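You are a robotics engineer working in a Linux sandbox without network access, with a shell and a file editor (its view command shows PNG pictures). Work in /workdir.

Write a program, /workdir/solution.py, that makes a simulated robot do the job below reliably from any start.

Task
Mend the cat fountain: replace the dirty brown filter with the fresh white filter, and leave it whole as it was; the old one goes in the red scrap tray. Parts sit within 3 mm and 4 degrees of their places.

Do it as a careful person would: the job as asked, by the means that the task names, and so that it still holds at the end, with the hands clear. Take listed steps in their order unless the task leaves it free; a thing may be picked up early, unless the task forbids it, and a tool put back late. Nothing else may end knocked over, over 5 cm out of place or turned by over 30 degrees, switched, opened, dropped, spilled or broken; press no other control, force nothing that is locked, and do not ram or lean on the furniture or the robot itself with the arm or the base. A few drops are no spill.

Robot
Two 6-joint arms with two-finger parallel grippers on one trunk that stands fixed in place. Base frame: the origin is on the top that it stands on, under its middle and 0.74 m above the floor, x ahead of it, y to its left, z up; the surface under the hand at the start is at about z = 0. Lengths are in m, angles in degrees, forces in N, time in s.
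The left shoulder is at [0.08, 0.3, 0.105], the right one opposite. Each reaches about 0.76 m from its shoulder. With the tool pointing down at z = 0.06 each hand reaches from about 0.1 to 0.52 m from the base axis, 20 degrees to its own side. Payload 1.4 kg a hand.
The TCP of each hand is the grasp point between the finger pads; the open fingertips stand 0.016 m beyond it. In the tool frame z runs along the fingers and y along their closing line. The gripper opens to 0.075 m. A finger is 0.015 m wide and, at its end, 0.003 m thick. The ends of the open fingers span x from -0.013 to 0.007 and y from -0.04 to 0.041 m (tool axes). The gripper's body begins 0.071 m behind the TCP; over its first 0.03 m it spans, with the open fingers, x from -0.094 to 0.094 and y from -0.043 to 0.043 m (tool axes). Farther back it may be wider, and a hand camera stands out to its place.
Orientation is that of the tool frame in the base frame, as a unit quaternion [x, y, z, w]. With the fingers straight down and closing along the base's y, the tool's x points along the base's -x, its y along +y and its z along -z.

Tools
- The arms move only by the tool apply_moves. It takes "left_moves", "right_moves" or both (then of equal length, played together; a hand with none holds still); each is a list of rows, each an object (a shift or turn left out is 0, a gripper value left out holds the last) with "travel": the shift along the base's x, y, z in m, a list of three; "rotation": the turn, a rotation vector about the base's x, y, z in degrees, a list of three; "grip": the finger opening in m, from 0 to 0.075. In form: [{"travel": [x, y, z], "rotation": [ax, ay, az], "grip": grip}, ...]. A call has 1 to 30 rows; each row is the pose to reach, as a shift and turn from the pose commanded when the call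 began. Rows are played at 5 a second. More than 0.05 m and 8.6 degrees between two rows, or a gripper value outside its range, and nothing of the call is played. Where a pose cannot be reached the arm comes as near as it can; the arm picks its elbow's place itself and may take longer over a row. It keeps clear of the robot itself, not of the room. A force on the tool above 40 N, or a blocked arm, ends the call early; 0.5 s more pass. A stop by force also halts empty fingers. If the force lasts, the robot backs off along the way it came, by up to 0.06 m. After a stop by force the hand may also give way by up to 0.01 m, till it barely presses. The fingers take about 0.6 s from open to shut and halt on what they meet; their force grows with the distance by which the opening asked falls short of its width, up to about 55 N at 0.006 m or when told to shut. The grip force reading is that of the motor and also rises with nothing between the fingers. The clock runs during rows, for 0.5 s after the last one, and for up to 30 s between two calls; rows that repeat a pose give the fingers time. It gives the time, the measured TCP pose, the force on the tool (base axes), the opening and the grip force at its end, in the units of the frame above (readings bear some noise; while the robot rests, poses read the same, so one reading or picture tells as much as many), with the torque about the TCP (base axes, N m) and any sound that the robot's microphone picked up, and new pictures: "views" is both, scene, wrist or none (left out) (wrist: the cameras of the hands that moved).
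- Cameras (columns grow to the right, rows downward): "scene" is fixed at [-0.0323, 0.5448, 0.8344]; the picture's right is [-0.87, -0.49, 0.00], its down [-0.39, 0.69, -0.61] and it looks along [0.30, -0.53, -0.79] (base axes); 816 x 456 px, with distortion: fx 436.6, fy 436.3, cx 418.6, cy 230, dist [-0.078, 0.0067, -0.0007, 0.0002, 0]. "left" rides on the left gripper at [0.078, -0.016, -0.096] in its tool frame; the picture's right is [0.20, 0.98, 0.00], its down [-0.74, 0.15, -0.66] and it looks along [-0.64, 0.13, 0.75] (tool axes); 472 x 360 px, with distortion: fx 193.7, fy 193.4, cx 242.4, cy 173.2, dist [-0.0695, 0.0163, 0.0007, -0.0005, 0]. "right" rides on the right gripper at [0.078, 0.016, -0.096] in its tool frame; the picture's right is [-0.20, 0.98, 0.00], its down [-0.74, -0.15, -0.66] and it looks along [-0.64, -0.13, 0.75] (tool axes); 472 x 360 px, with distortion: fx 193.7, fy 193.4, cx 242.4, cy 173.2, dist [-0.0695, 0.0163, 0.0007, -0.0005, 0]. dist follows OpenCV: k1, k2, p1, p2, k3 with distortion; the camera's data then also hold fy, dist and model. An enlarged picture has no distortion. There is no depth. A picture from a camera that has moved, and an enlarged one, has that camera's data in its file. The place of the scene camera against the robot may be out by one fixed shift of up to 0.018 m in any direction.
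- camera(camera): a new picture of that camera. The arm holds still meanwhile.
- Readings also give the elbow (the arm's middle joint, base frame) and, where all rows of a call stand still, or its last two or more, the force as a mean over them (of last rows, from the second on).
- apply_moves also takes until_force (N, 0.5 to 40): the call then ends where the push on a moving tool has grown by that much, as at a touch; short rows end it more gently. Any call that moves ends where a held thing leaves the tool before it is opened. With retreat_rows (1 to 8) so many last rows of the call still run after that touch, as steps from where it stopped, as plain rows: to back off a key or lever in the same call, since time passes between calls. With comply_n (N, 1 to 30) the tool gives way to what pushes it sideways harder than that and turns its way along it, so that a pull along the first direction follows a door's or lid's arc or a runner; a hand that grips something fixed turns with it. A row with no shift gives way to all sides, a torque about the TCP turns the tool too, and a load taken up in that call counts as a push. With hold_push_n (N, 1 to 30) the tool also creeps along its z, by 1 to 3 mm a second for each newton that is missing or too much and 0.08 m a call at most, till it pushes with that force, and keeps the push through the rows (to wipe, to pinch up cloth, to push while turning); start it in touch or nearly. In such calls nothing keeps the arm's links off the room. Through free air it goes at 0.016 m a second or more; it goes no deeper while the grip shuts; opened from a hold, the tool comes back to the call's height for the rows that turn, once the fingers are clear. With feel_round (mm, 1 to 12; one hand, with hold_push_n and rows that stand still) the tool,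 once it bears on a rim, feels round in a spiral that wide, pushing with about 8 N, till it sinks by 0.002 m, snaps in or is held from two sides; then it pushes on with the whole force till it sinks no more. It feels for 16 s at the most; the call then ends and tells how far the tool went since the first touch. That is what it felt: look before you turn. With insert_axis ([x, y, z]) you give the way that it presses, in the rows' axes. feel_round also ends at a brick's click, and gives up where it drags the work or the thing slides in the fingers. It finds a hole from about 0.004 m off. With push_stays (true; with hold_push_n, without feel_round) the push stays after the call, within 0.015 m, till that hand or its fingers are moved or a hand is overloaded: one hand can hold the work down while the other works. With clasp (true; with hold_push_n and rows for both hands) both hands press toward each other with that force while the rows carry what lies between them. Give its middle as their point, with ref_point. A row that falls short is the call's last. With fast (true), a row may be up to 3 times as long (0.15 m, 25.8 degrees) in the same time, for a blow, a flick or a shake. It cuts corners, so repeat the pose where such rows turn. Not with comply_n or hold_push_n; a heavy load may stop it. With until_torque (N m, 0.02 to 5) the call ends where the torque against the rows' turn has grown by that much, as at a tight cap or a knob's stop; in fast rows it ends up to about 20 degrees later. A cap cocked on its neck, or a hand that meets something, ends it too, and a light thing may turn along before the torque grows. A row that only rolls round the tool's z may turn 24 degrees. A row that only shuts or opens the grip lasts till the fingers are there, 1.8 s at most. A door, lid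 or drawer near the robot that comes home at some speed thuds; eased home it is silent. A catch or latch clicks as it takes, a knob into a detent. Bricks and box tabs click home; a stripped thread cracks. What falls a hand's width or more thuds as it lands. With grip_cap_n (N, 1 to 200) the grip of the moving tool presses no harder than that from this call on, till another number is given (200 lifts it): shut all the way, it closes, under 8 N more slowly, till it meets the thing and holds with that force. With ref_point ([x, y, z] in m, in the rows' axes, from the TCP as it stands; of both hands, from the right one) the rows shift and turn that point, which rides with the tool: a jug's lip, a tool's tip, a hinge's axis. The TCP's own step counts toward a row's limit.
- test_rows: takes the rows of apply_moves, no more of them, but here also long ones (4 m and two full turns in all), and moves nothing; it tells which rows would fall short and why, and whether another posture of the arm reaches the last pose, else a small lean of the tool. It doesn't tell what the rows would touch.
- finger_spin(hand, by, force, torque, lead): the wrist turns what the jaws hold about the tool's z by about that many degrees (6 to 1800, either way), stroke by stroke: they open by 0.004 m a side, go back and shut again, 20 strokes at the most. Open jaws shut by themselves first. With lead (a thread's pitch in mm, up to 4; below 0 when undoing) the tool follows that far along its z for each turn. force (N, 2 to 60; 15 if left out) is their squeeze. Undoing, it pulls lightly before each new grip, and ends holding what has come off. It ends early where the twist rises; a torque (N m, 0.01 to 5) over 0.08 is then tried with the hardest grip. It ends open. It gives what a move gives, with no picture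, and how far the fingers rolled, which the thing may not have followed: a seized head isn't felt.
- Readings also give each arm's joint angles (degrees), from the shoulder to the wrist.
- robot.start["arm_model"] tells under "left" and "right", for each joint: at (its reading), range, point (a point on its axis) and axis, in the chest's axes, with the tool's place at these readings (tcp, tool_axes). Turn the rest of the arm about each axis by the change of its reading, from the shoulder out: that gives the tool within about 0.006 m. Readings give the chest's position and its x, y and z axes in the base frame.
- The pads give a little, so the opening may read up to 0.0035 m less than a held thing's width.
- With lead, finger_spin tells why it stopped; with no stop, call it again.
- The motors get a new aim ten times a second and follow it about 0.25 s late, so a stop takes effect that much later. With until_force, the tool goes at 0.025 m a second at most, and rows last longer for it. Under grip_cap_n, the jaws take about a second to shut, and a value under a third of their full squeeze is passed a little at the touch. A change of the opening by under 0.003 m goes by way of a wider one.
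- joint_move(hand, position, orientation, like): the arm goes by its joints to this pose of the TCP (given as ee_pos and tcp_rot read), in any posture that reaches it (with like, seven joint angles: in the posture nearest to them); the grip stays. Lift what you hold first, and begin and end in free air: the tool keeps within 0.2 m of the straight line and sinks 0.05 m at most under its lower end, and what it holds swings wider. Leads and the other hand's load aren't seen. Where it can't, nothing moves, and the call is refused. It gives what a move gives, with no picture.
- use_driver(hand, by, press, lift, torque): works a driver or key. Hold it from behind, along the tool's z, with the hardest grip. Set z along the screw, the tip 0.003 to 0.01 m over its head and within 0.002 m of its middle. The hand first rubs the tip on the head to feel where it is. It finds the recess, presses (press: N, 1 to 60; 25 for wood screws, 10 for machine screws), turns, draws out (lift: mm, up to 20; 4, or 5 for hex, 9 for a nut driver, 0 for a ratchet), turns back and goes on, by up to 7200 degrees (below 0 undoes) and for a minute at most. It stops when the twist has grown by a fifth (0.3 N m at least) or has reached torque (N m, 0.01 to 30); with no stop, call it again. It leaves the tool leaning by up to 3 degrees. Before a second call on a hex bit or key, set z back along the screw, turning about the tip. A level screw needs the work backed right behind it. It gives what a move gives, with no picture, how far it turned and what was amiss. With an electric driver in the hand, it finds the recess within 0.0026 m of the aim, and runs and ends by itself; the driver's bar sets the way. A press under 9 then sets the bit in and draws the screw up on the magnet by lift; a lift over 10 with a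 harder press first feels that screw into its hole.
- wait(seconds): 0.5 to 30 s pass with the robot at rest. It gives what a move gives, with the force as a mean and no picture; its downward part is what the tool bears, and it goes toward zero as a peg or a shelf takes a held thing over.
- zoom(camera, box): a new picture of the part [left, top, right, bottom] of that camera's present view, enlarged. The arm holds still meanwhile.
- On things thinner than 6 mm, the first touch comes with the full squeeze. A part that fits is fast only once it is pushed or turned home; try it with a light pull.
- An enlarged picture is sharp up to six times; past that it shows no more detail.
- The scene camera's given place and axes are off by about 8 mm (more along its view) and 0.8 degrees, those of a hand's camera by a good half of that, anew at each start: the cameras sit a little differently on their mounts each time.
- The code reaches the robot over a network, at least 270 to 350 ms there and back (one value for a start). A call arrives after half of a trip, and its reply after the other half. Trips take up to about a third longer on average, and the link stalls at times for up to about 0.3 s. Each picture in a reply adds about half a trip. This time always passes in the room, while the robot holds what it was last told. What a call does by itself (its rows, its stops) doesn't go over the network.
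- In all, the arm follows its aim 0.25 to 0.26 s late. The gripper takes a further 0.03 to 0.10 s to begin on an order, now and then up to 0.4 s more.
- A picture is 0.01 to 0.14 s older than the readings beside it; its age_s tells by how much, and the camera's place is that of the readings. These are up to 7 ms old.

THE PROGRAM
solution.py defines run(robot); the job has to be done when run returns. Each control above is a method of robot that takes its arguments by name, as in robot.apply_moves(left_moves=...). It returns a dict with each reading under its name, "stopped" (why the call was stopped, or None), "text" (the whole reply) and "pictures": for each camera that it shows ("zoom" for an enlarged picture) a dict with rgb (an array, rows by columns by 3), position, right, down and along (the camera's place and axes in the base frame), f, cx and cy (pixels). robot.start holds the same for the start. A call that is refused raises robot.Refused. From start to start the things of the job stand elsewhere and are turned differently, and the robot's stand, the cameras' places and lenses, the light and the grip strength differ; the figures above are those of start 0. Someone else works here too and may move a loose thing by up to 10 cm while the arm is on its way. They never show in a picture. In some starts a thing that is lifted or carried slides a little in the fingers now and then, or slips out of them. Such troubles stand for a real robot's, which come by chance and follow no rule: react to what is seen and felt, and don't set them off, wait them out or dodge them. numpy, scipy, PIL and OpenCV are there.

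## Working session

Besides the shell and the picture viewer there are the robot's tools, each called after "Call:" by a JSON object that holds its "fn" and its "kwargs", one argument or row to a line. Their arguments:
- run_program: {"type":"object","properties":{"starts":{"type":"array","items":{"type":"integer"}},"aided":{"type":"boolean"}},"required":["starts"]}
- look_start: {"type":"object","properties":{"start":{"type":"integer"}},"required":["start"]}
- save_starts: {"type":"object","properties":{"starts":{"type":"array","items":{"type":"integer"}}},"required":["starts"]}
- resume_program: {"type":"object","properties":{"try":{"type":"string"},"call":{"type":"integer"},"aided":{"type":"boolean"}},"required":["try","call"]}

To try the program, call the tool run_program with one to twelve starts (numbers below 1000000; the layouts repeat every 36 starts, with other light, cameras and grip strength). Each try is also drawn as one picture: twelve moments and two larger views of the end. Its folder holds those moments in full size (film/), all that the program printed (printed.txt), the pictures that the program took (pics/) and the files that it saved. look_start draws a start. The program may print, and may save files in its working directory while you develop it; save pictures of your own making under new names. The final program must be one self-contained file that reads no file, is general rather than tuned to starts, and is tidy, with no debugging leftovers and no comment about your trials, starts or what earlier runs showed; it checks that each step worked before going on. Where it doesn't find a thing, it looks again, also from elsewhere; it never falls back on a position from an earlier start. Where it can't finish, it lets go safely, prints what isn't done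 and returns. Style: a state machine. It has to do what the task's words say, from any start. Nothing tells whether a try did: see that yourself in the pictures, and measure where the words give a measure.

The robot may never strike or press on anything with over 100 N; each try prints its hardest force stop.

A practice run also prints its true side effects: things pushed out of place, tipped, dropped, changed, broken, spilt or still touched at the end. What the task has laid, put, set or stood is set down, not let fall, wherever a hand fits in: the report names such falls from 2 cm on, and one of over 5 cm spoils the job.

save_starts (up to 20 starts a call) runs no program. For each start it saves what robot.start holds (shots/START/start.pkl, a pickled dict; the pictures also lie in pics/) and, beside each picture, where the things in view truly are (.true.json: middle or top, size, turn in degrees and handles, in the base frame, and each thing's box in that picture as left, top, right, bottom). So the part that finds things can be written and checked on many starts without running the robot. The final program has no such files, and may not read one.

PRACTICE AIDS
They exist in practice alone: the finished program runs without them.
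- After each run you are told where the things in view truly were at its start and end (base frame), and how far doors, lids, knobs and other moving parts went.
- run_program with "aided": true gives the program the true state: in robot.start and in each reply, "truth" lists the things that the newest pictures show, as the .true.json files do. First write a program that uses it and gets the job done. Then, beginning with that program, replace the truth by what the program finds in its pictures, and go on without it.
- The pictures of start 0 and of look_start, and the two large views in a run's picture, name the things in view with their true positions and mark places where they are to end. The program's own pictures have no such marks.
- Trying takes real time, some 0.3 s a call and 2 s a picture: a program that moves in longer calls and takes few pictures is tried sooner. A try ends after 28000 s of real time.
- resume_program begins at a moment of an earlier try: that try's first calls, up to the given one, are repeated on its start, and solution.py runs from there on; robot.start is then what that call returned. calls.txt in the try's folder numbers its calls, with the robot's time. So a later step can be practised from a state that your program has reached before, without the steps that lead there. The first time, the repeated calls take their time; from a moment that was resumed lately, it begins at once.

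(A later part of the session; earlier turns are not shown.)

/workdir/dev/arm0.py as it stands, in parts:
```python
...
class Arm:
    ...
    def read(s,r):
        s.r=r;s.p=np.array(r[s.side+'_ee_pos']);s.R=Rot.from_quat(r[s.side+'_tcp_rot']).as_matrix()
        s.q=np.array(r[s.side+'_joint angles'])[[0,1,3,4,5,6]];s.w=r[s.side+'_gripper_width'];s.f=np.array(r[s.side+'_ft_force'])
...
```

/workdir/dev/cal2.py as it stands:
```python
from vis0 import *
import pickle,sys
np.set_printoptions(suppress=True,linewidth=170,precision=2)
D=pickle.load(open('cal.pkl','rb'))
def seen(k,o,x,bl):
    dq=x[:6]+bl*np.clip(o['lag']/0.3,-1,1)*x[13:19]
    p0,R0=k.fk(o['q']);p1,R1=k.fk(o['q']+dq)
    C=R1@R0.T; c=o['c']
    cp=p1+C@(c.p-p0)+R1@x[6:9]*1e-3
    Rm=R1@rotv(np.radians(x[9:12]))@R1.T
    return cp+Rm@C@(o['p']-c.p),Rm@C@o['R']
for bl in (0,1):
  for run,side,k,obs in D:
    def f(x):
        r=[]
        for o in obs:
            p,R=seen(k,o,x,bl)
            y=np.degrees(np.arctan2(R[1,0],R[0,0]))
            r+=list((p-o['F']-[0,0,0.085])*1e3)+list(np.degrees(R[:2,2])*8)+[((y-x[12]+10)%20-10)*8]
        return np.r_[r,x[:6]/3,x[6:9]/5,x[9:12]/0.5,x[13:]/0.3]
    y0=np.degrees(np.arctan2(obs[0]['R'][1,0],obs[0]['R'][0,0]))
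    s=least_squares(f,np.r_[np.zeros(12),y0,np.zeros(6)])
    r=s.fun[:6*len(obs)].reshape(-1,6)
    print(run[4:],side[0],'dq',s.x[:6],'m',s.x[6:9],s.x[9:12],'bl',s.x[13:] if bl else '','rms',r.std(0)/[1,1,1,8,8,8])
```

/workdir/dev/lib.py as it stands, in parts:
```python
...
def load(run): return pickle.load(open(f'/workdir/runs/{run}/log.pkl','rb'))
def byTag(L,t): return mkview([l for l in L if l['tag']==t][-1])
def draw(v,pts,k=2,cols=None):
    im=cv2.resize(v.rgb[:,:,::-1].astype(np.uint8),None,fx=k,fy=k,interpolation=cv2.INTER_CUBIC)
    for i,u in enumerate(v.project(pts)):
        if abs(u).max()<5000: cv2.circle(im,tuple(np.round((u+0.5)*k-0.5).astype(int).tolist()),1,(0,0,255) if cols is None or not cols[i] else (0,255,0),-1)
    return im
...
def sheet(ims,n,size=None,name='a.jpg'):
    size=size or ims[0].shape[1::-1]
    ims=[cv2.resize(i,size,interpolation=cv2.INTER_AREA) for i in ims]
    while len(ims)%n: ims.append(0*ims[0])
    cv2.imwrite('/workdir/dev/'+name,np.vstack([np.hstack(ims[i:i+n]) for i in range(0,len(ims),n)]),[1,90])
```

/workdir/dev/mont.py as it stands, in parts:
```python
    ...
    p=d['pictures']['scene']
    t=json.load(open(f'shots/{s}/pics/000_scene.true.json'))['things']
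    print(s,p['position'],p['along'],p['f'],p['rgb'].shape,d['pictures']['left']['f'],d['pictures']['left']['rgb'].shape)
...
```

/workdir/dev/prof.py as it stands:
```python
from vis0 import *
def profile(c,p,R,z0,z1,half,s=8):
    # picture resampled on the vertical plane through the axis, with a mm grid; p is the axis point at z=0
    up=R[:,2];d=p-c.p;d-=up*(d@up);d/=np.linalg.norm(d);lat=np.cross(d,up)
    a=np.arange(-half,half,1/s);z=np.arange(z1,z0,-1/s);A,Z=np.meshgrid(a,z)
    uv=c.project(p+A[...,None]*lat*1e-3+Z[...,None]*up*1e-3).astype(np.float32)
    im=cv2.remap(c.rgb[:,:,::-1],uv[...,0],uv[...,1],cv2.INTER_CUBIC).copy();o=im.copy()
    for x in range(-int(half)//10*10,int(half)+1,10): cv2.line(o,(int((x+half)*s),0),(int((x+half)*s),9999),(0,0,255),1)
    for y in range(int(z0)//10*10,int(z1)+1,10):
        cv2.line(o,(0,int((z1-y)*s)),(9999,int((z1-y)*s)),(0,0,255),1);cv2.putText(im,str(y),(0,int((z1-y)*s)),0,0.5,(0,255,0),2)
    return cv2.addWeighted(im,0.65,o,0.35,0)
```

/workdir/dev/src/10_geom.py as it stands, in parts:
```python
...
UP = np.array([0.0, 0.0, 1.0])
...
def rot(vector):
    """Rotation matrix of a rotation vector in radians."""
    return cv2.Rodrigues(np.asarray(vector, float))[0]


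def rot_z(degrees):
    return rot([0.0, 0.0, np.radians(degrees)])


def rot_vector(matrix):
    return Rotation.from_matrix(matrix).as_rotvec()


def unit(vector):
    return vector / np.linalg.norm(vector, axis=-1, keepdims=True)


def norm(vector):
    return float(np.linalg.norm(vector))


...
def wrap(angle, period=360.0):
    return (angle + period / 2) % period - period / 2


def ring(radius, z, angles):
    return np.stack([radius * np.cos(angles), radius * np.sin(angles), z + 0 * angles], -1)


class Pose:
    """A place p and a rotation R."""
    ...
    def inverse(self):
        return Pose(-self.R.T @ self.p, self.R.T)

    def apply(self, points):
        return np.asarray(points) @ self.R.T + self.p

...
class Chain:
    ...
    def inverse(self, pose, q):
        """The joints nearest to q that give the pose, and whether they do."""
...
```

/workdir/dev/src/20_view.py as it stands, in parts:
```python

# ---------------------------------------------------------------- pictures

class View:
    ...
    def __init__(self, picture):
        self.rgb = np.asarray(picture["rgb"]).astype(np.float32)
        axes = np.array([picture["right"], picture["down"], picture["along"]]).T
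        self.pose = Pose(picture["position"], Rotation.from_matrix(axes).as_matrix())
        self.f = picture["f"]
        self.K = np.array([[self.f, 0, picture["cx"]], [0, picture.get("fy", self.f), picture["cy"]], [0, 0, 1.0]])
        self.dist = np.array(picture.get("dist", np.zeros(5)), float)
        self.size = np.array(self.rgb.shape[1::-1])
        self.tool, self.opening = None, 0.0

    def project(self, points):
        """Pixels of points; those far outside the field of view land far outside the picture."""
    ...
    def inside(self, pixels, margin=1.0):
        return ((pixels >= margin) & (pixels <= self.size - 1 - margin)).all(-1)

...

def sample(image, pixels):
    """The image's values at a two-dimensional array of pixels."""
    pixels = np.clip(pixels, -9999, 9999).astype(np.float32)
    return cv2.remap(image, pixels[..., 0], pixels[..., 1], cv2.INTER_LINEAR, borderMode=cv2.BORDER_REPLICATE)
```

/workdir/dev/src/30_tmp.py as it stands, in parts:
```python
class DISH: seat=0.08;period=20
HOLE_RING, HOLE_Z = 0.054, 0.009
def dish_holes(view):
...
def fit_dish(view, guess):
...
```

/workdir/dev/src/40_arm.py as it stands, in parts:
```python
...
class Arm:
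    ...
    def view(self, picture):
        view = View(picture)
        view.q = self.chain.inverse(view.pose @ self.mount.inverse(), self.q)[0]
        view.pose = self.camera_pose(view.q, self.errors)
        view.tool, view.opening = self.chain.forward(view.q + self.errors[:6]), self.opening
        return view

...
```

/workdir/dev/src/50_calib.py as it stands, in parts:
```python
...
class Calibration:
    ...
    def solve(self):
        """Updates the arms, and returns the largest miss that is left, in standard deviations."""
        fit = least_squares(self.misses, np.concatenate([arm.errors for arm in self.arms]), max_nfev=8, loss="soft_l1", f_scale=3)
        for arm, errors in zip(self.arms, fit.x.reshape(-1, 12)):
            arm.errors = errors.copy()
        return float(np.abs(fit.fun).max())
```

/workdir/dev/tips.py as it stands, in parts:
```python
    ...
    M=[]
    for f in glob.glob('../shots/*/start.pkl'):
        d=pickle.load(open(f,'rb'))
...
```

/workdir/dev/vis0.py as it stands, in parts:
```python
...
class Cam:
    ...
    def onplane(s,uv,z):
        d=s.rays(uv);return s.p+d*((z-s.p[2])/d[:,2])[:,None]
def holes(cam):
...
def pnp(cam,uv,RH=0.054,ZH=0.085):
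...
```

View /workdir/dev/a.jpg

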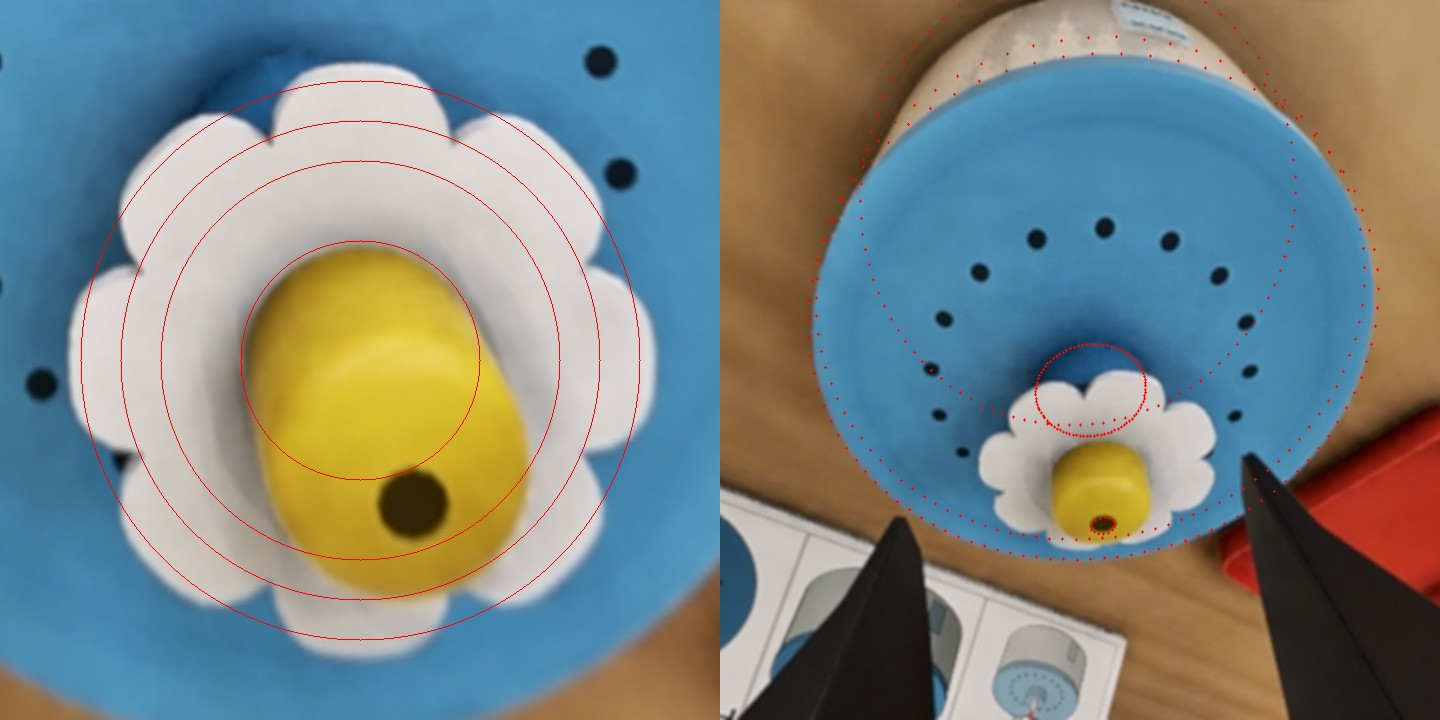

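```bash
cd /workdir/dev; cat > cal3.py <<'E'
exec(open('cal2.py').read().split('for bl in')[0])
for run,side,k,obs in D:
    def f(x):
        r=[]
        for o in obs:
            o2=dict(o);o2['p']=o['c'].p+(o['p']-o['c'].p)*x[19]
            p,R=seen(k,o2,x,1)
            y=np.degrees(np.arctan2(R[1,0],R[0,0]))
            r+=list((p-o['F']-[0,0,0.089])*1e3)+list(np.degrees(R[:2,2])*8)+[((y-x[12]+10)%20-10)*8]
        return np.r_[r,x[:6]/3,x[6:9]/5,x[9:12]/0.5,x[13:19]/0.3]
    y0=np.degrees(np.arctan2(obs[0]['R'][1,0],obs[0]['R'][0,0]))
    s=least_squares(f,np.r_[np.zeros(12),y0,np.zeros(6),1])
    print(run,side,'%.2f +- %.2f'%(s.x[19]*54,54*np.sqrt(np.linalg.inv(s.jac.T@s.jac)[19,19])), s.x[:6])
E
python3 cal3.py; python3 - <<'E'
from lib import *
# hole ring from the scene cameras of many starts: distance from the given camera place to the true centre
import json
from vis0 import Cam,holes,pnp
out=[]
for f in glob.glob('../shots/*/start.pkl'):
    d=pickle.load(open(f,'rb'));c=Cam(d['pictures']['scene'])
    t=[x for x in json.load(open(f.replace('start.pkl','pics/000_scene.true.json')))['things'] if 'basin' in x['name']][0]
    F=np.array(t['centre']);F[2]=0.089
    if np.linalg.norm(F-c.p)>1.15: continue
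    try:
        h=holes(c);h=h[np.linalg.norm(c.onplane(h[:,:2],0.089)-F,axis=1)<0.085];p,R,e,n,_,_=pnp(c,h[:,:2],ZH=0.089)
    except Exception as x: continue
    if n>=8 and e<0.15: out.append(54*np.linalg.norm(F-c.p)/np.linalg.norm(p-c.p))
print(np.round(out,2).tolist(),np.mean(out))
E
```

```text
007_start1 left 55.38 +- 0.24 [-1.72  0.54  0.23  2.18 -0.72  1.55]
007_start1 right 54.19 +- 0.24 [ 0.67 -0.15  1.73 -2.35 -0.29  1.11]
007_start3 left 55.09 +- 0.24 [ 0.89  0.19 -0.39  0.61  1.82 -0.57]
007_start3 right 54.51 +- 0.22 [ 1.65  0.1   0.   -1.2   1.59 -2.68]
007_start11 left 54.44 +- 0.28 [ 2.21 -0.23  1.73 -2.94  3.12  3.  ]
007_start11 right 54.96 +- 0.25 [ 1.27  0.18  0.54 -1.43  1.75 -1.64]
[54.14, 55.63, 53.97, 55.15, 55.62, 54.99, 54.99] 54.92538146602855
```

```bash
cd /workdir/dev; sed -i 's/HOLE_RING, HOLE_Z = 0.054, 0.009/HOLE_RING, HOLE_Z = 0.0548, 0.008/' src/30_tmp.py; python3 - <<'E'
from lib import *
L=load('008_start1')
print([l['tag'] for l in L])
ims=[draw(byTag(L,t),np.zeros((0,3))) for t in ('empty_obs','new_over','new_near','dish_near')]
sheet(ims,2,(850,648))
E
```

```text
['tips', 'tips', 'cal', 'cal', 'cal', 'watch', 'cal', 'cal', 'cal', 'watch', 'daisy_far', 'daisy_far_obs', 'daisy_near', 'daisy_at', 'daisy_at_obs', 'daisy_up', 'daisy_up_obs', 'daisy_over', 'daisy_done', 'dish_far', 'dish_far_obs', 'dish_near', 'dish_at', 'dish_at_obs', 'dish_up', 'dish_up_obs', 'dish_over', 'dish_done', 'open', 'old_far', 'old_far_obs', 'old_near', 'old_at', 'old_at_obs', 'old_up', 'old_up_obs', 'old_over', 'old_done', 'empty', 'pipe', 'empty_obs', 'pipe_obs', 'new_far', 'new_near', 'new_at', 'new_up', 'new_over', 'new_over_obs']
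```

View /workdir/dev/a.jpg

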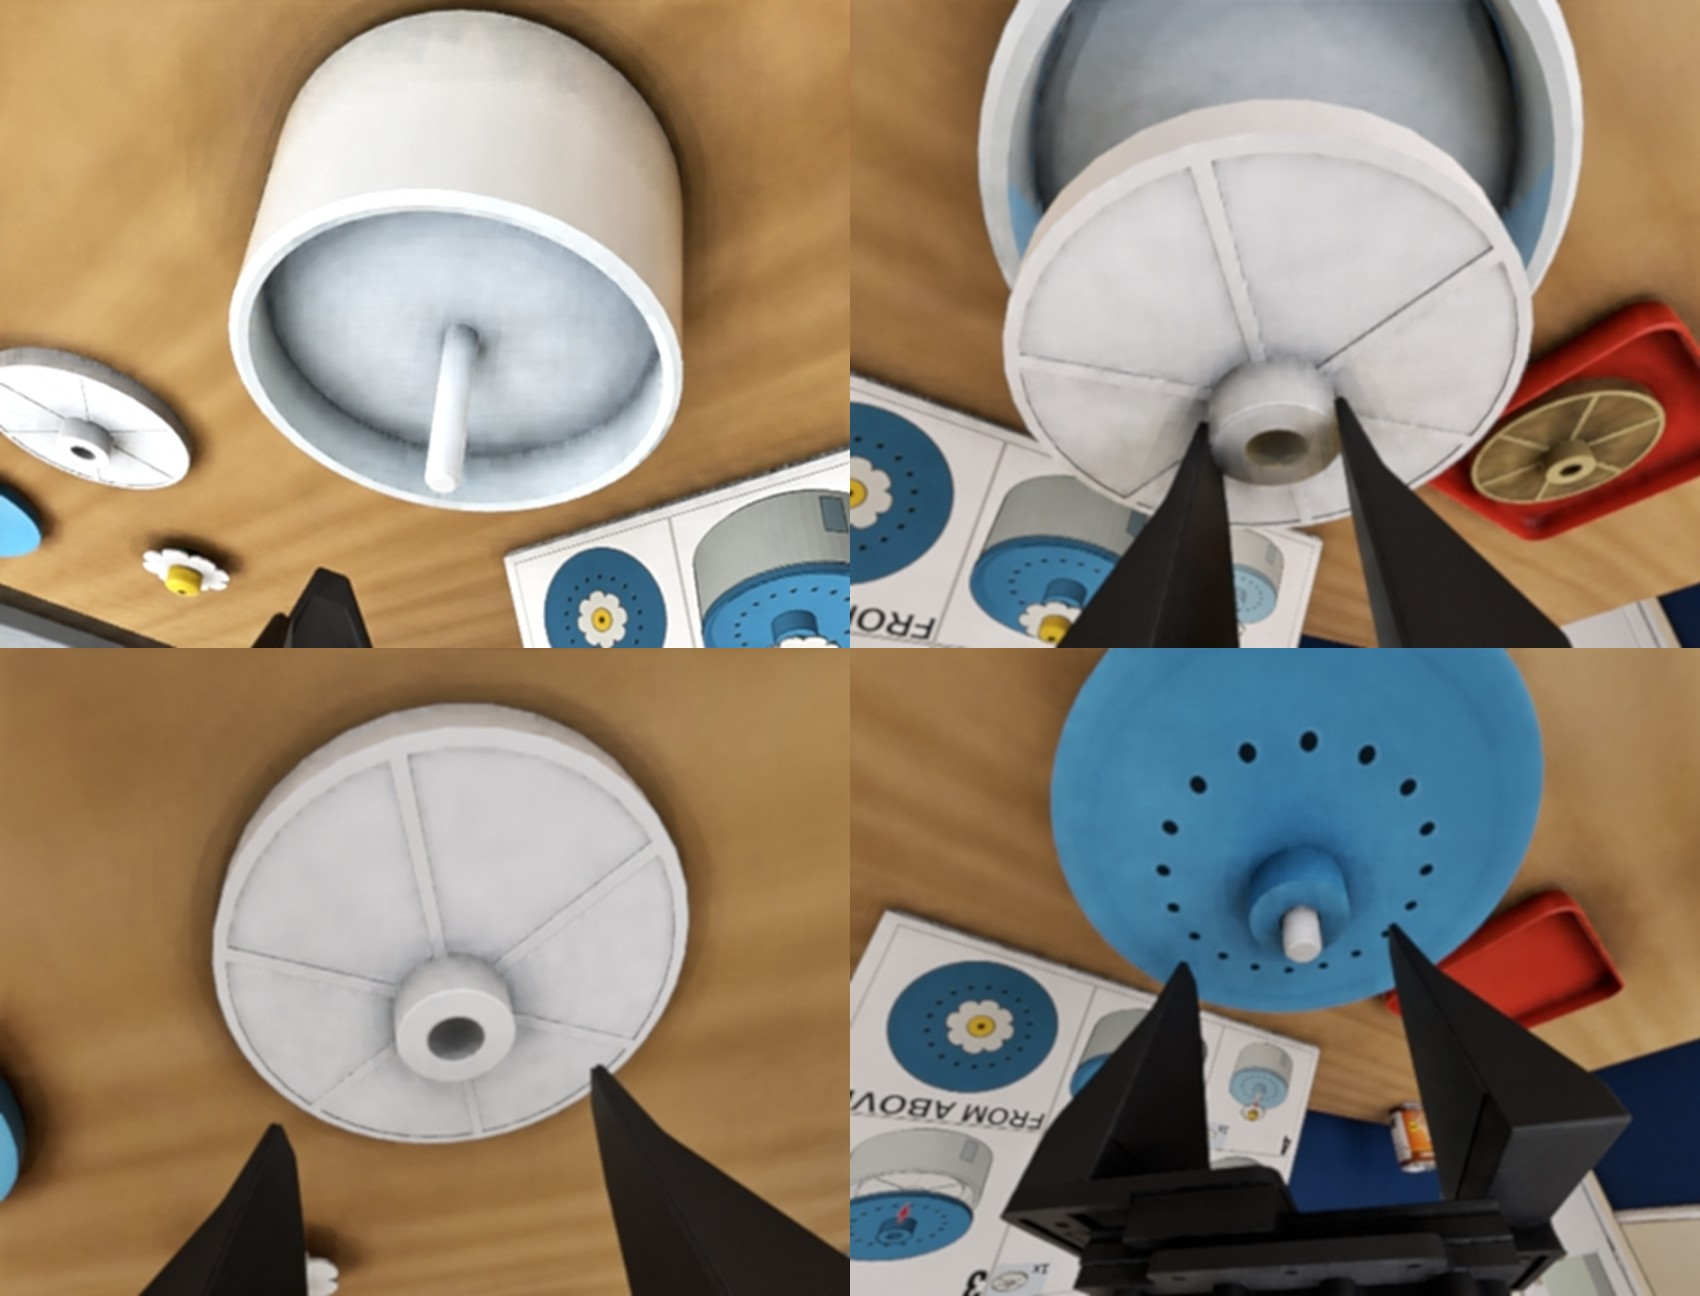

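```bash
cd /workdir/dev; cat > src/32_fit.py <<'E'

# ---------------------------------------------------------------- fitting outlines

def channel(view, name):
    """A picture in which things of the named colour are bright."""
    r, g, b = np.moveaxis(view.rgb, 2, 0)
    if name == "white":
        return np.minimum(r, b)
    return {"blue": b - r, "yellow": np.minimum(r, g) - b, "brown": 1.5 * (g - b), "red": r - g, "light": g + 0}[name]


class Edge:
    """An edge round a part's axis. A wall shows its foot where it faces the camera and else its top."""

    def __init__(self, colour, sign, foot, top=None, count=72, sides=None, shape=None, show="all"):
        self.colour, self.sign, self.show = colour, sign, show
        self.foot, self.top, self.sides = foot, top or foot, sides
        self.angles = (np.arange(count) + 0.5) * 2 * np.pi / count
        self.shape = shape or np.ones_like

    def points(self, eye):
        """Points, tangents and outward directions in the part's axes, seen from the eye."""
        (r0, z0), (r1, z1) = self.foot, self.top
        a, flare = self.angles, (r1 - r0) / max(z1 - z0, 1e-6)
        line = ring(self.shape(a), 0.0, a)
        tangents = unit(ring(self.shape(a + 0.01), 0.0, a + 0.01) - ring(self.shape(a - 0.01), 0.0, a - 0.01))
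        outward = np.cross(tangents, UP)
        facing = ((eye - line * r0 - z0 * UP) * (outward - flare * UP)).sum(1) > 0
        points = np.where(facing[:, None], line * r0 + z0 * UP, line * r1 + z1 * UP)
        keep = {"all": a > 0, "near": facing, "far": ~facing, "sides": a < 0}[self.show]
        points, tangents, outward = points[keep], tangents[keep], outward[keep]
        reach = (r0 + flare * (eye[2] - z0)) / max(norm(eye[:2]), 1e-6)
        if self.sides is not None and abs(reach) < 0.95:
            heights = np.tile(self.sides, 2)
            a = np.arctan2(eye[1], eye[0]) + np.repeat([-1, 1], len(self.sides)) * np.arccos(reach)
            points = np.vstack([points, ring(r0 + flare * (heights - z0), heights, a)])
            tangents = np.vstack([tangents, ring(flare, 1.0, a)])
            outward = np.vstack([outward, ring(1.0, 0.0, a)])
        return points, tangents, outward


def hidden(points, eye, pose, radius, low, high):
    """Which points lie behind a cylinder round the pose's z axis."""
    points, eye = pose.inverse().apply(points), pose.inverse().apply(eye)
    rays = eye - points
    ends = np.sort((np.array([low, high]) - points[:, 2:]) / (rays[:, 2:] + 1e-9), axis=1)
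    first, last = np.maximum(ends[:, 0], 0.0), np.minimum(ends[:, 1], 1.0)
    nearest = np.clip(-(points[:, :2] * rays[:, :2]).sum(1) / (rays[:, :2] ** 2).sum(1), first, last)
    return (last > first) & (np.linalg.norm(points[:, :2] + nearest[:, None] * rays[:, :2], axis=1) < radius)


def match_edges(view, part, pose, reach, covers=()):
    """For each visible point of the part's edges: the point, its normal in the picture, the nearest strong
    edge pixel within reach (m) along that normal, and whether there is one."""
    eye, scale = pose.inverse().apply(view.pose.p), view.scale(pose.p)
    count = int(np.ceil(max(reach * scale, 2.0) * 2))
    steps = np.arange(-count - 4, count + 5) / 2
    found = []
    for edge in part.edges:
        model, tangents, outward = edge.points(eye)
        points = pose.apply(model)
        pixels = view.project(points)
        keep = view.inside(pixels, 4) & ~hidden(points, view.pose.p, pose, *part.shade) | (
            view.inside(pixels, 4) & (np.hypot(*model[:, :2].T) < part.shade[0]))
        for cover in covers:
            keep &= ~hidden(points, view.pose.p, *cover)
        if edge.sign > 0 and keep.any():
            keep &= sample(view.gripper(), pixels[None])[0] < 0.5
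        if not keep.any():
            continue
        model, points, pixels = model[keep], points[keep], pixels[keep]
        along = unit(view.project(points + 1e-4 * tangents[keep] @ pose.R.T) - pixels)
        normals = along[:, ::-1] * [1, -1]
        out = view.project(points + 1e-4 * outward[keep] @ pose.R.T) - pixels
        normals *= np.where((normals * out).sum(1) < 0, -1, 1)[:, None]
        grid = pixels[:, None] + steps[:, None] * normals[:, None]
        profile = sum(sample(view.channel(edge.colour), grid + k * along[:, None]) for k in (-1, 0, 1)) / 3
        fall = -2 * edge.sign * ndimage.gaussian_filter1d(profile, 1.5, axis=1, order=1)[:, 3:-3]
        peaks = (fall[:, 1:-1] >= fall[:, :-2]) & (fall[:, 1:-1] > fall[:, 2:])
        merit = peaks * np.sqrt(np.maximum(fall[:, 1:-1], 0)) * np.exp(-(steps[4:-4] / steps[-5]) ** 2 / 2)
        best, rows = merit.argmax(1), np.arange(len(model))
        left, peak, right = (fall[rows, best + k] for k in range(3))
        offset = steps[4:-4][best] + 0.25 * (left - right) / np.minimum(left - 2 * peak + right, -1e-6)
        good = (merit.max(1) > 0) & (peak > 2.5)
        found.append((model, normals, pixels + np.where(good, offset, 0)[:, None] * normals, good))
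    if not found:
        return np.zeros((0, 3)), np.zeros((0, 2)), np.zeros((0, 2)), np.zeros(0, bool)
    return tuple(np.concatenate(column) for column in zip(*found))


def nudged(pose, x):
    return Pose(pose.p + x[:3], rot(x[3:]) @ pose.R)


def adjust(misses, pose, prior, spread, tolerance):
    """A robust Gauss-Newton fit of a pose. misses(pose) are in metres; spread is the prior's, in m and radians."""
    for _ in range(3):
        base = misses(pose)
        J = np.stack([(misses(nudged(pose, 1e-5 * axis)) - base) / 1e-5 for axis in np.eye(6)], 1)
        weights = np.clip(1 - (base / tolerance) ** 2, 0, None) ** 2 / 0.0008 ** 2
        drift = np.r_[pose.p - prior.p, rot_vector(pose.R @ prior.R.T)]
        H = J.T @ (J * weights[:, None]) + np.diag(spread ** -2.0)
        pose = nudged(pose, -np.linalg.solve(H, J.T @ (weights * base) + drift / spread ** 2))
    return pose


def fit_outline(view, part, guess, spread, covers=(), reaches=(0.006, 0.004, 0.0025, 0.0015, 0.001)):
    """The pose whose edges fit the picture best, and the share of its visible edge points that it explains."""
    pose, share = guess, 0.0
    for reach in reaches:
        model, normals, pixels, good = match_edges(view, part, pose, reach, covers)
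        if good.sum() < 20:
            return guess, 0.0
        scale = view.scale(pose.p)

        def misses(trial):
            return ((view.project(trial.apply(model[good])) - pixels[good]) * normals[good]).sum(1) / scale

        pose = adjust(misses, pose, guess, spread, max(0.9 * reach, 1.5 / scale))
        share = (np.abs(misses(pose)) < max(0.0005, 0.8 / scale)).sum() / max(len(good), part.least_points)
    return pose, share

E
python3 - <<'E'
import re
s=open('src/20_view.py').read()
s=s.replace("        self.tool, self.opening = None, 0.0\n","        self.tool, self.opening, self.q = None, 0.0, None\n        self.cache = {}\n")
s=s.replace('''

def sample(''','''
    def channel(self, name):
        if name not in self.cache:
            self.cache[name] = np.ascontiguousarray(channel(self, name))
        return self.cache[name]

    def gripper(self):
        """Where the picture shows the black grippers, with a margin."""
        if "gripper" not in self.cache:
            high, low = self.rgb.max(2), self.rgb.min(2)
            dark = ((high < 62) & (high - low < 16)).astype(np.uint8)
            dark = cv2.morphologyEx(dark, cv2.MORPH_OPEN, np.ones((3, 3), np.uint8))
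            self.cache["gripper"] = cv2.dilate(dark, np.ones((7, 7), np.uint8)).astype(np.float32)
        return self.cache["gripper"]


def sample(''')
open('src/20_view.py','w').write(s)
E
cat > geo.py <<'E'
from lib import *
L=load('008_start1')
class P: pass
def mk(edges,shade):
    p=P();p.edges=edges;p.shade=shade;p.least_points=60;return p
def joint(make,g0,items,fixed={},show=None,spread=np.array([.02,.02,.002,.005,.005,.3])):
    names=list(g0);g=dict(g0);views=[byTag(L,t) for t,_ in items];poses=[p(v) if callable(p) else Pose(p) for v,(_,p) in zip(views,items)];pri=list(poses)
    for it,reach in enumerate((0.004,0.003,0.002,0.0015,0.001,0.001)):
        part=make({**g,**fixed})
        if it==0: poses=[p if callable(i[1]) and spread[0]<0.001 else fit_outline(v,part,p,spread,reaches=(0.008,0.006,0.004))[0] for v,p,i in zip(views,poses,items)]
        M=[match_edges(v,part,p,reach) for v,p in zip(views,poses)]
        # derivative of model points by geometry: nearest point on perturbed edges
        Ds=[]
        for v,p,m in zip(views,poses,M):
            eye=p.inverse().apply(v.pose.p);allp=lambda gg:np.vstack([e.points(eye)[0] for e in make({**gg,**fixed}).edges])
            a=allp(g);idx=np.linalg.norm(m[0][:,None]-a[None],axis=2).argmin(1)
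            Ds.append(np.stack([(allp({**g,n:g[n]+1e-8})-a)[idx]/1e-8 for n in names],-1))
        def f(x):
            r=[x[:len(names)]/0.01]
            for i,(v,p,m,D) in enumerate(zip(views,poses,M,Ds)):
                y=x[len(names)+6*i:][:6];q=nudged(p,y)
                r.append((((v.project(q.apply(m[0]+D@x[:len(names)]))-m[2])*m[1]).sum(1)/v.scale(p.p)/0.0003)[m[3]])
                r.append(np.r_[q.p-pri[i].p,rot_vector(q.R@pri[i].R.T)]/spread)
            return np.concatenate(r)
        s=least_squares(f,np.zeros(len(names)+6*len(views)),loss='cauchy',x_scale=0.001,max_nfev=8)
        for i,n in enumerate(names): g[n]+=s.x[i]
        poses=[nudged(p,s.x[len(names)+6*i:][:6]) for i,p in enumerate(poses)]
    print({n:round(float(g[n])*1e3,2) for n in names},'med',np.median(np.abs(s.fun))*0.3)
    part=make({**g,**fixed});ims=[]
    for (t,_),v,p in zip(items,views,poses):
        q,sh=fit_outline(v,part,p,np.array([.02,.02,.02,.1,.1,.3]),reaches=(0.002,0.001,0.001))
        print('  ',t,p.p*1e3,'%.1f'%p.tilt,'free',(q.p-p.p)*1e3,'%.1f %.2f'%(q.tilt,sh))
        m=match_edges(v,part,q,0.001);e=np.abs(((v.project(q.apply(m[0]))-m[2])*m[1]).sum(1))/v.scale(q.p)
        ims.append(draw(v,q.apply(m[0]),2,m[3]&(e<0.0005)))
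    return ims
F=np.array([0.305,0.0,0])
def basin(g): return mk([Edge('white',1,(g['rf'],g['zf']),(g['rt'],g['zt']),sides=np.linspace(0.01,0.07,9)),Edge('white',-1,(g['rin'],g['zi']),show='near'),Edge('white',-1,(g['rif'],g['zi']),show='far'),
   Edge('white',1,(g['rp'],0.06),(g['rp'],g['zp']),count=16,sides=np.linspace(0.095,0.12,8),show='far')],(0.007,0.056,0.126))
def filt(c):
    return lambda g: mk([Edge(c,1,(g['r'],0),(g['r'],g['h'])),Edge('light',-1,(g['rh'],g['zh']),count=20)],(0.017,0.01,0.026))
if __name__=='__main__':
    ims=joint(basin,dict(rf=0.085,rt=0.09,zt=0.083,rin=0.084,rif=0.084,zi=0.084,rp=0.006,zp=0.124),[(t,F) for t in('empty','empty_obs','old_up_obs','new_over_obs','dish_up_obs','open','old_far_obs','old_far')],dict(zf=0.0))
    N=np.array([0.262,-0.30,0])
    ims2=joint(filt('white'),dict(r=0.063,h=0.01,rh=0.007,zh=0.026),[(t,N) for t in('new_far','new_near','new_at')])
    sheet([ims[0],ims[3],ims[5],ims2[1]],2,(850,648))
E
python3 geo.py
```

```text
{'rf': 86.32, 'rt': 90.58, 'zt': 78.32, 'rin': 83.23, 'rif': 83.34, 'zi': 78.01, 'rp': 7.2, 'zp': 114.54} med 0.07773534917575124
   empty [306.9   1.8   1.3] 0.1 free [ 0.  0. -0.] 0.1 0.91
   empty_obs [310.8  -4.7   0.8] 0.2 free [ 0.1 -0.1 -0.1] 0.2 0.99
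   old_up_obs [309.8   3.8  -0.7] 0.2 free [ 0.  0. -0.] 0.2 0.68
   new_over_obs [310.4  -4.7   0.5] 0.1 free [ 0. -0.  0.] 0.1 0.69
   dish_up_obs [309.9  -4.5  -0. ] 0.1 free [ 0.  -0.1 -0.1] 0.2 0.56
   open [309.5   4.   -0.7] 0.2 free [-0.3 -0.3  0.3] 0.2 0.99
   old_far_obs [309.6   4.   -0.9] 0.2 free [-0.3 -0.3  0.3] 0.2 0.99
   old_far [305.7  -4.2   0.3] 0.1 free [ 0. -0. -0.] 0.1 0.98
{'r': 61.41, 'h': 11.34, 'rh': 7.33, 'zh': 24.62} med 0.0489617341810168
   new_far [ 262.7 -301.7    1.1] 0.7 free [-0. -0.  0.] 0.8 0.99
   new_near [ 261.  -300.    -2.2] 1.0 free [-0.  0.  0.] 1.0 1.00
   new_at [ 260.1 -299.9   -2.8] 1.0 free [ 0. -0. -0.] 1.0 1.00
```

View /workdir/dev/a.jpg

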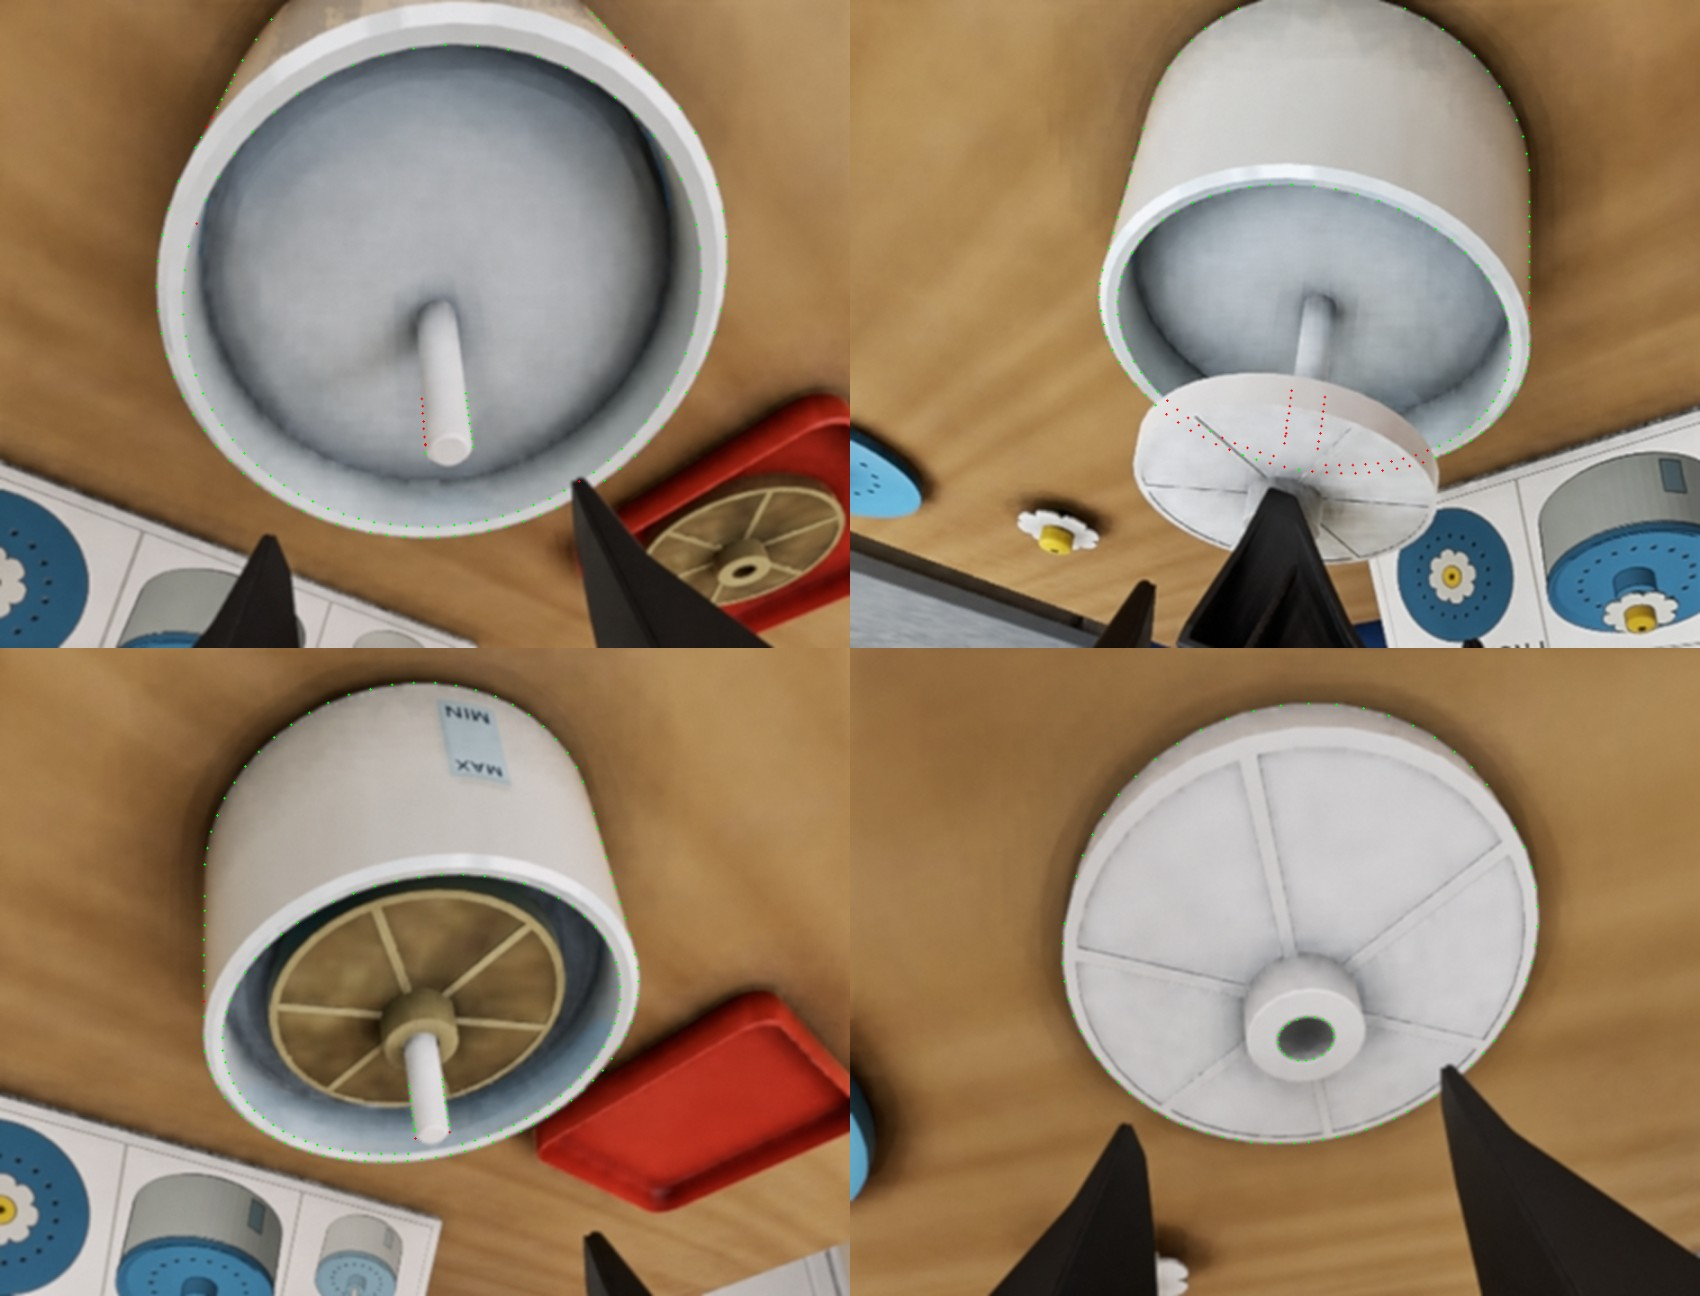

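```bash
cd /workdir/dev; cat > geo2.py <<'E'
from geo import *
import geo
for i,l in enumerate(L):
    if l['tag'] in('cal','watch'): l['tag']+=str(i)
D=lambda v: fit_dish(v,Pose(F+0.08*UP))
tight=np.array([1e-5,1e-5,1e-5,1e-4,1e-4,1e-4])
tags=['cal2','cal4','watch5','cal6','cal8','watch9','daisy_far_obs','dish_far_obs']
joint(lambda g:mk([Edge('white',1,(g['rf'],g['zf']),(g['rt'],-0.002),sides=np.linspace(-0.07,-0.02,9),show='near')],(0.001,0,0.001)),dict(rf=0.086,zf=-0.08,rt=0.0905),[(t,D) for t in tags],spread=tight)
joint(lambda g:mk([Edge('blue',1,(g['r0'],g['z0']),(g['r1'],g['z1']))],(0.001,0,0.001)),dict(r0=0.091,z0=0.001,r1=0.091,z1=0.010),[(t,D) for t in tags+['dish_near','daisy_far']],spread=tight)
a=joint(lambda g:mk([Edge('white',1,(g['rp'],0.03),(g['rp'],g['zp']),count=16,sides=np.linspace(0.032,0.039,8),show='far'),Edge('white',1,(g['rt'],0.0),(g['rt'],g['zt']),count=16,show='far')][:1],(0.001,0,0.001)),dict(rp=0.007,zp=0.041),[(t,D) for t in ['dish_near','dish_far','dish_at','dish_far_obs','dish_at_obs']],dict(rt=0,zt=0),spread=tight)
b=joint(lambda g:mk([Edge('yellow',1,(g['r0'],g['z0']),(g['r0'],g['z1']),count=32,sides=np.linspace(0.052,0.06,4)),Edge('light',-1,(g['rd'],g['zd']),count=16)],(0.001,0,0.001)),dict(r0=0.015,z0=0.048,z1=0.065,rd=0.0035,zd=0.068),[(t,D) for t in ['daisy_near','daisy_far','daisy_at','daisy_far_obs','cal3','cal7','watch9']],spread=tight)
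v=byTag(L,'daisy_near');d=D(v)
# petal outline on the far side (top edge), as a polar profile
for z in (0.046,0.047,0.048,0.049):
    A=np.radians(np.arange(0,360,1.5));Rr=np.arange(0.024,0.042,0.0001)
    pr=sample(v.channel('white'),v.project(d.apply(ring(Rr[None],z+0*A[:,None]*Rr,A[:,None]+0*Rr))))
    rad=Rr[ndimage.gaussian_filter1d(pr,3,axis=1,order=1).argmin(1)]
    print(z,np.round(np.sort(rad.reshape(8,30),1)[:,-3]*1e3,1))
    if z==0.047: print(np.round(np.median(np.roll(rad,15).reshape(8,30),0)*1e3,1))
from prof import profile
v=byTag(L,'pipe_obs');v0=byTag(L,'empty_obs')
p=fit_outline(v0,basin(dict(rf=.0863,zf=0,rt=.0906,zt=.0783,rin=.0832,rif=.0833,zi=.078,rp=.0072,zp=.118)),Pose(F),np.array([.02,.02,.002,.005,.005,.3]))[0]
class C: pass
c=C();c.p=v.pose.p;c.project=v.project;c.rgb=v.rgb.astype(np.uint8)
sheet([profile(c,p.p,p.R,100,135,20,16),a[0][:560,150:790],b[0][100:660,150:790]],3)
E
python3 geo2.py | grep -v '^   '
```

```text
{'rf': 85.44, 'zf': -75.24, 'rt': 89.35} med 0.05149443172894658
{'r0': 90.37, 'z0': 3.68, 'r1': 90.6, 'z1': 13.05} med 0.07226843006358999
{'rp': 7.04, 'zp': 42.31} med 0.08490058448151733
{'r0': 14.57, 'z0': 48.39, 'z1': 62.74, 'rd': 3.66, 'zd': 67.15} med 0.13599531586534355
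0.046 [38.1 37.  36.9 36.9 38.2 39.3 39.5 39.2]
0.047 [37.7 37.3 37.4 37.3 37.6 38.3 38.3 38.3]
[31.6 32.3 33.3 34.1 35.  35.8 36.2 36.7 36.9 37.1 37.3 37.5 37.5 37.5 37.6 37.6 37.6 37.5 37.5 37.4 37.3 37.1 36.9 36.6 36.2 35.7 35.  34.  33.2 32. ]
0.048 [37.2 37.8 37.9 37.7 37.1 37.2 37.2 37.2]
0.049 [36.9 38.2 38.4 38.1 36.9 36.5 36.2 36.4]
```

View /workdir/dev/a.jpg

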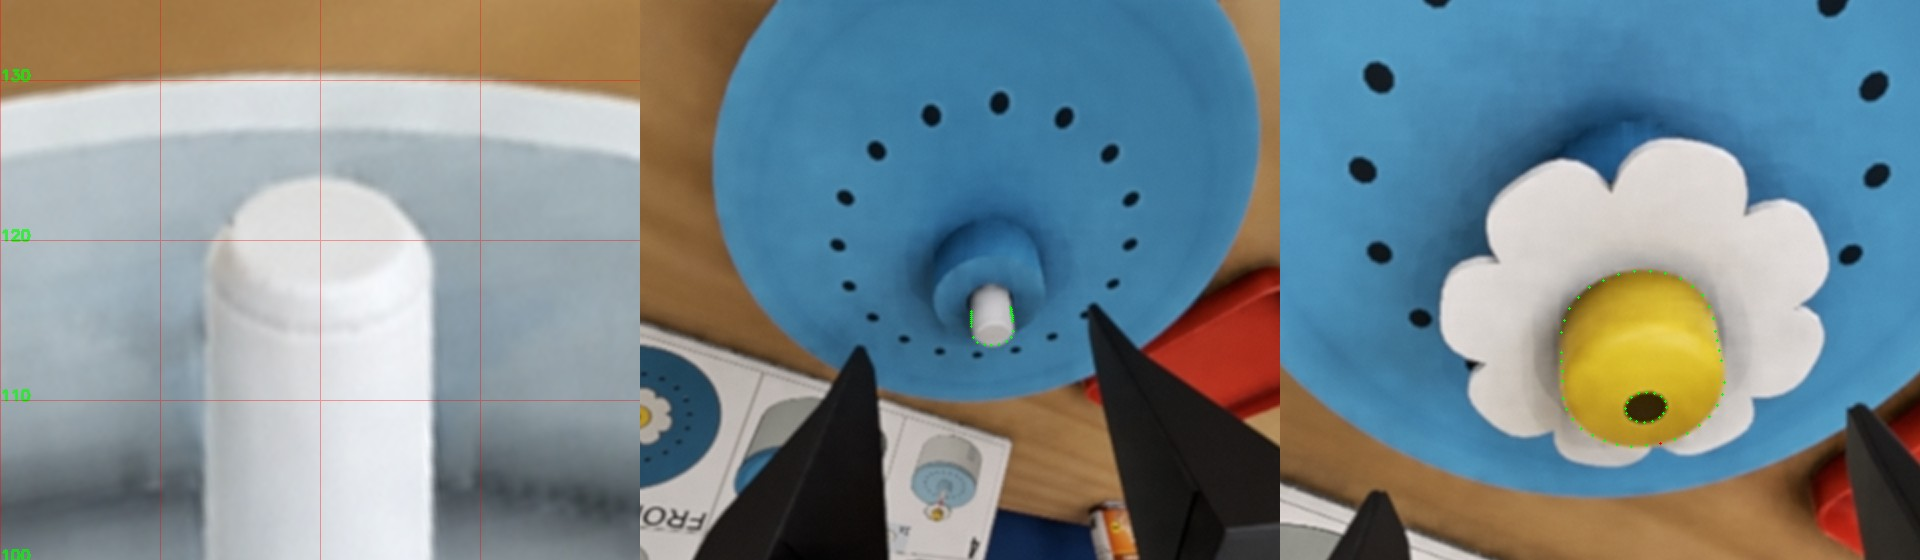

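```bash
cd /workdir/dev; sed -i 's/HOLE_RING, HOLE_Z = 0.0548, 0.008/HOLE_RING, HOLE_Z = 0.0548, 0.009/' src/30_tmp.py; cat > geo3.py <<'E'
from geo import *
for i,l in enumerate(L):
    if l['tag'] in('cal','watch'): l['tag']+=str(i)
tight=np.array([1e-5,1e-5,1e-5,1e-4,1e-4,1e-4]);free=np.array([.02,.02,.02,.1,.1,.3])
BA=basin(dict(rf=.08545,zf=0.0058,rt=.08967,zt=.0833,rin=.0824,rif=.0825,zi=.083,rp=.00705,zp=.1233))
def B(v):
    p=fit_outline(v,BA,Pose(F),np.array([.02,.02,.004,.01,.01,.3]),reaches=(0.01,0.007,0.004,0.002))[0]
    return fit_outline(v,BA,p,free,reaches=(0.002,0.001,0.001))[0]
D=lambda v: fit_dish(v,Pose(F+0.08*UP))
for a,b in (('dish_far_obs','dish_up_obs'),):
    print('dish vs basin',(D(byTag(L,a)).p-B(byTag(L,b)).p)*1e3)
BF=lambda v:B(v)@Pose([0,0,0.056])
a=joint(lambda g:mk([Edge('brown',1,(g['r'],g['z0']),(g['r'],g['z1'])),Edge('light',-1,(g['ri'],g['zi']))],(0.017,0.01,0.026)),dict(r=0.062,z0=0.0,z1=0.011,ri=0.059,zi=0.011),[(t,BF) for t in ['open','old_far','old_near','old_far_obs','old_at']],spread=tight)
def petal(a): return 1-0.169*np.abs(wrap(a,np.pi/4)/(np.pi/8))**3.2
def DD(v):
    d=D(v)@Pose([0,0,0.032]);A=np.radians(np.arange(0,360,3))
    pr=sample(v.channel('white'),v.project(d.apply(ring(0.035,0.0165,A)))[None])[0]
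    return d@Pose([0,0,0],rot_z(np.degrees(np.angle((pr*np.exp(8j*A)).sum())/8)))
b=joint(lambda g:mk([Edge('white',1,(g['r'],g['z0']),(g['r'],g['z1']),count=96,shape=petal)],(0.0155,0.017,0.036)),dict(r=0.0373,z0=0.014,z1=0.017),[(t,DD) for t in ['daisy_near','daisy_far','daisy_at','daisy_far_obs','cal3','cal7','watch9']],spread=np.r_[tight[:5],0.1])
sheet([a[0],a[2],b[0]],3,(630,480))
E
python3 geo3.py
```

```text
dish vs basin [-0.4  0.7 80.3]
{'r': 62.75, 'z0': 2.7, 'z1': 12.2, 'ri': 59.57, 'zi': 12.09} med 0.09832322914628126
   open [307.4   1.4  52.9] 0.2 free [ 0.1  0.4 -0.3] 0.3 0.89
   old_far [304.9  -3.2  53. ] 0.1 free [-0.2  0.1  0.2] 0.3 0.93
   old_near [304.7  -2.   52.7] 0.2 free [-0.  0.  0.] 0.3 0.88
   old_far_obs [307.5   1.4  52.8] 0.2 free [ 0.4  0.8 -0.7] 0.3 0.82
   old_at [303.6  -2.   53.1] 0.3 free [-0.1  0.1  0.1] 0.2 0.83
{'r': 36.96, 'z0': 15.18, 'z1': 17.17} med 0.10083292199308584
   daisy_near [304.8   2.1 110. ] 0.1 free [ 0.1  0.2 -0.2] 0.2 0.96
   daisy_far [305.2   1.3 109.6] 0.1 free [-0.  -0.   0.1] 0.2 0.94
   daisy_at [303.7   2.2 109.9] 0.2 free [ 0.1  0.1 -0.1] 0.2 0.93
   daisy_far_obs [307.4  -1.1 109.3] 0.2 free [ 0.6 -0.8 -0.6] 0.2 0.94
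   cal3 [297.4 -10.7 109.4] 0.3 free [ 0.1 -0.3 -0.3] 0.4 0.95
   cal7 [311.3   0.8 107.8] 0.3 free [ 0.1  0.1 -0.1] 0.3 0.96
   watch9 [306.8   0.3 106.8] 0.3 free [ 0.4  0.5 -0.3] 0.4 0.93
```

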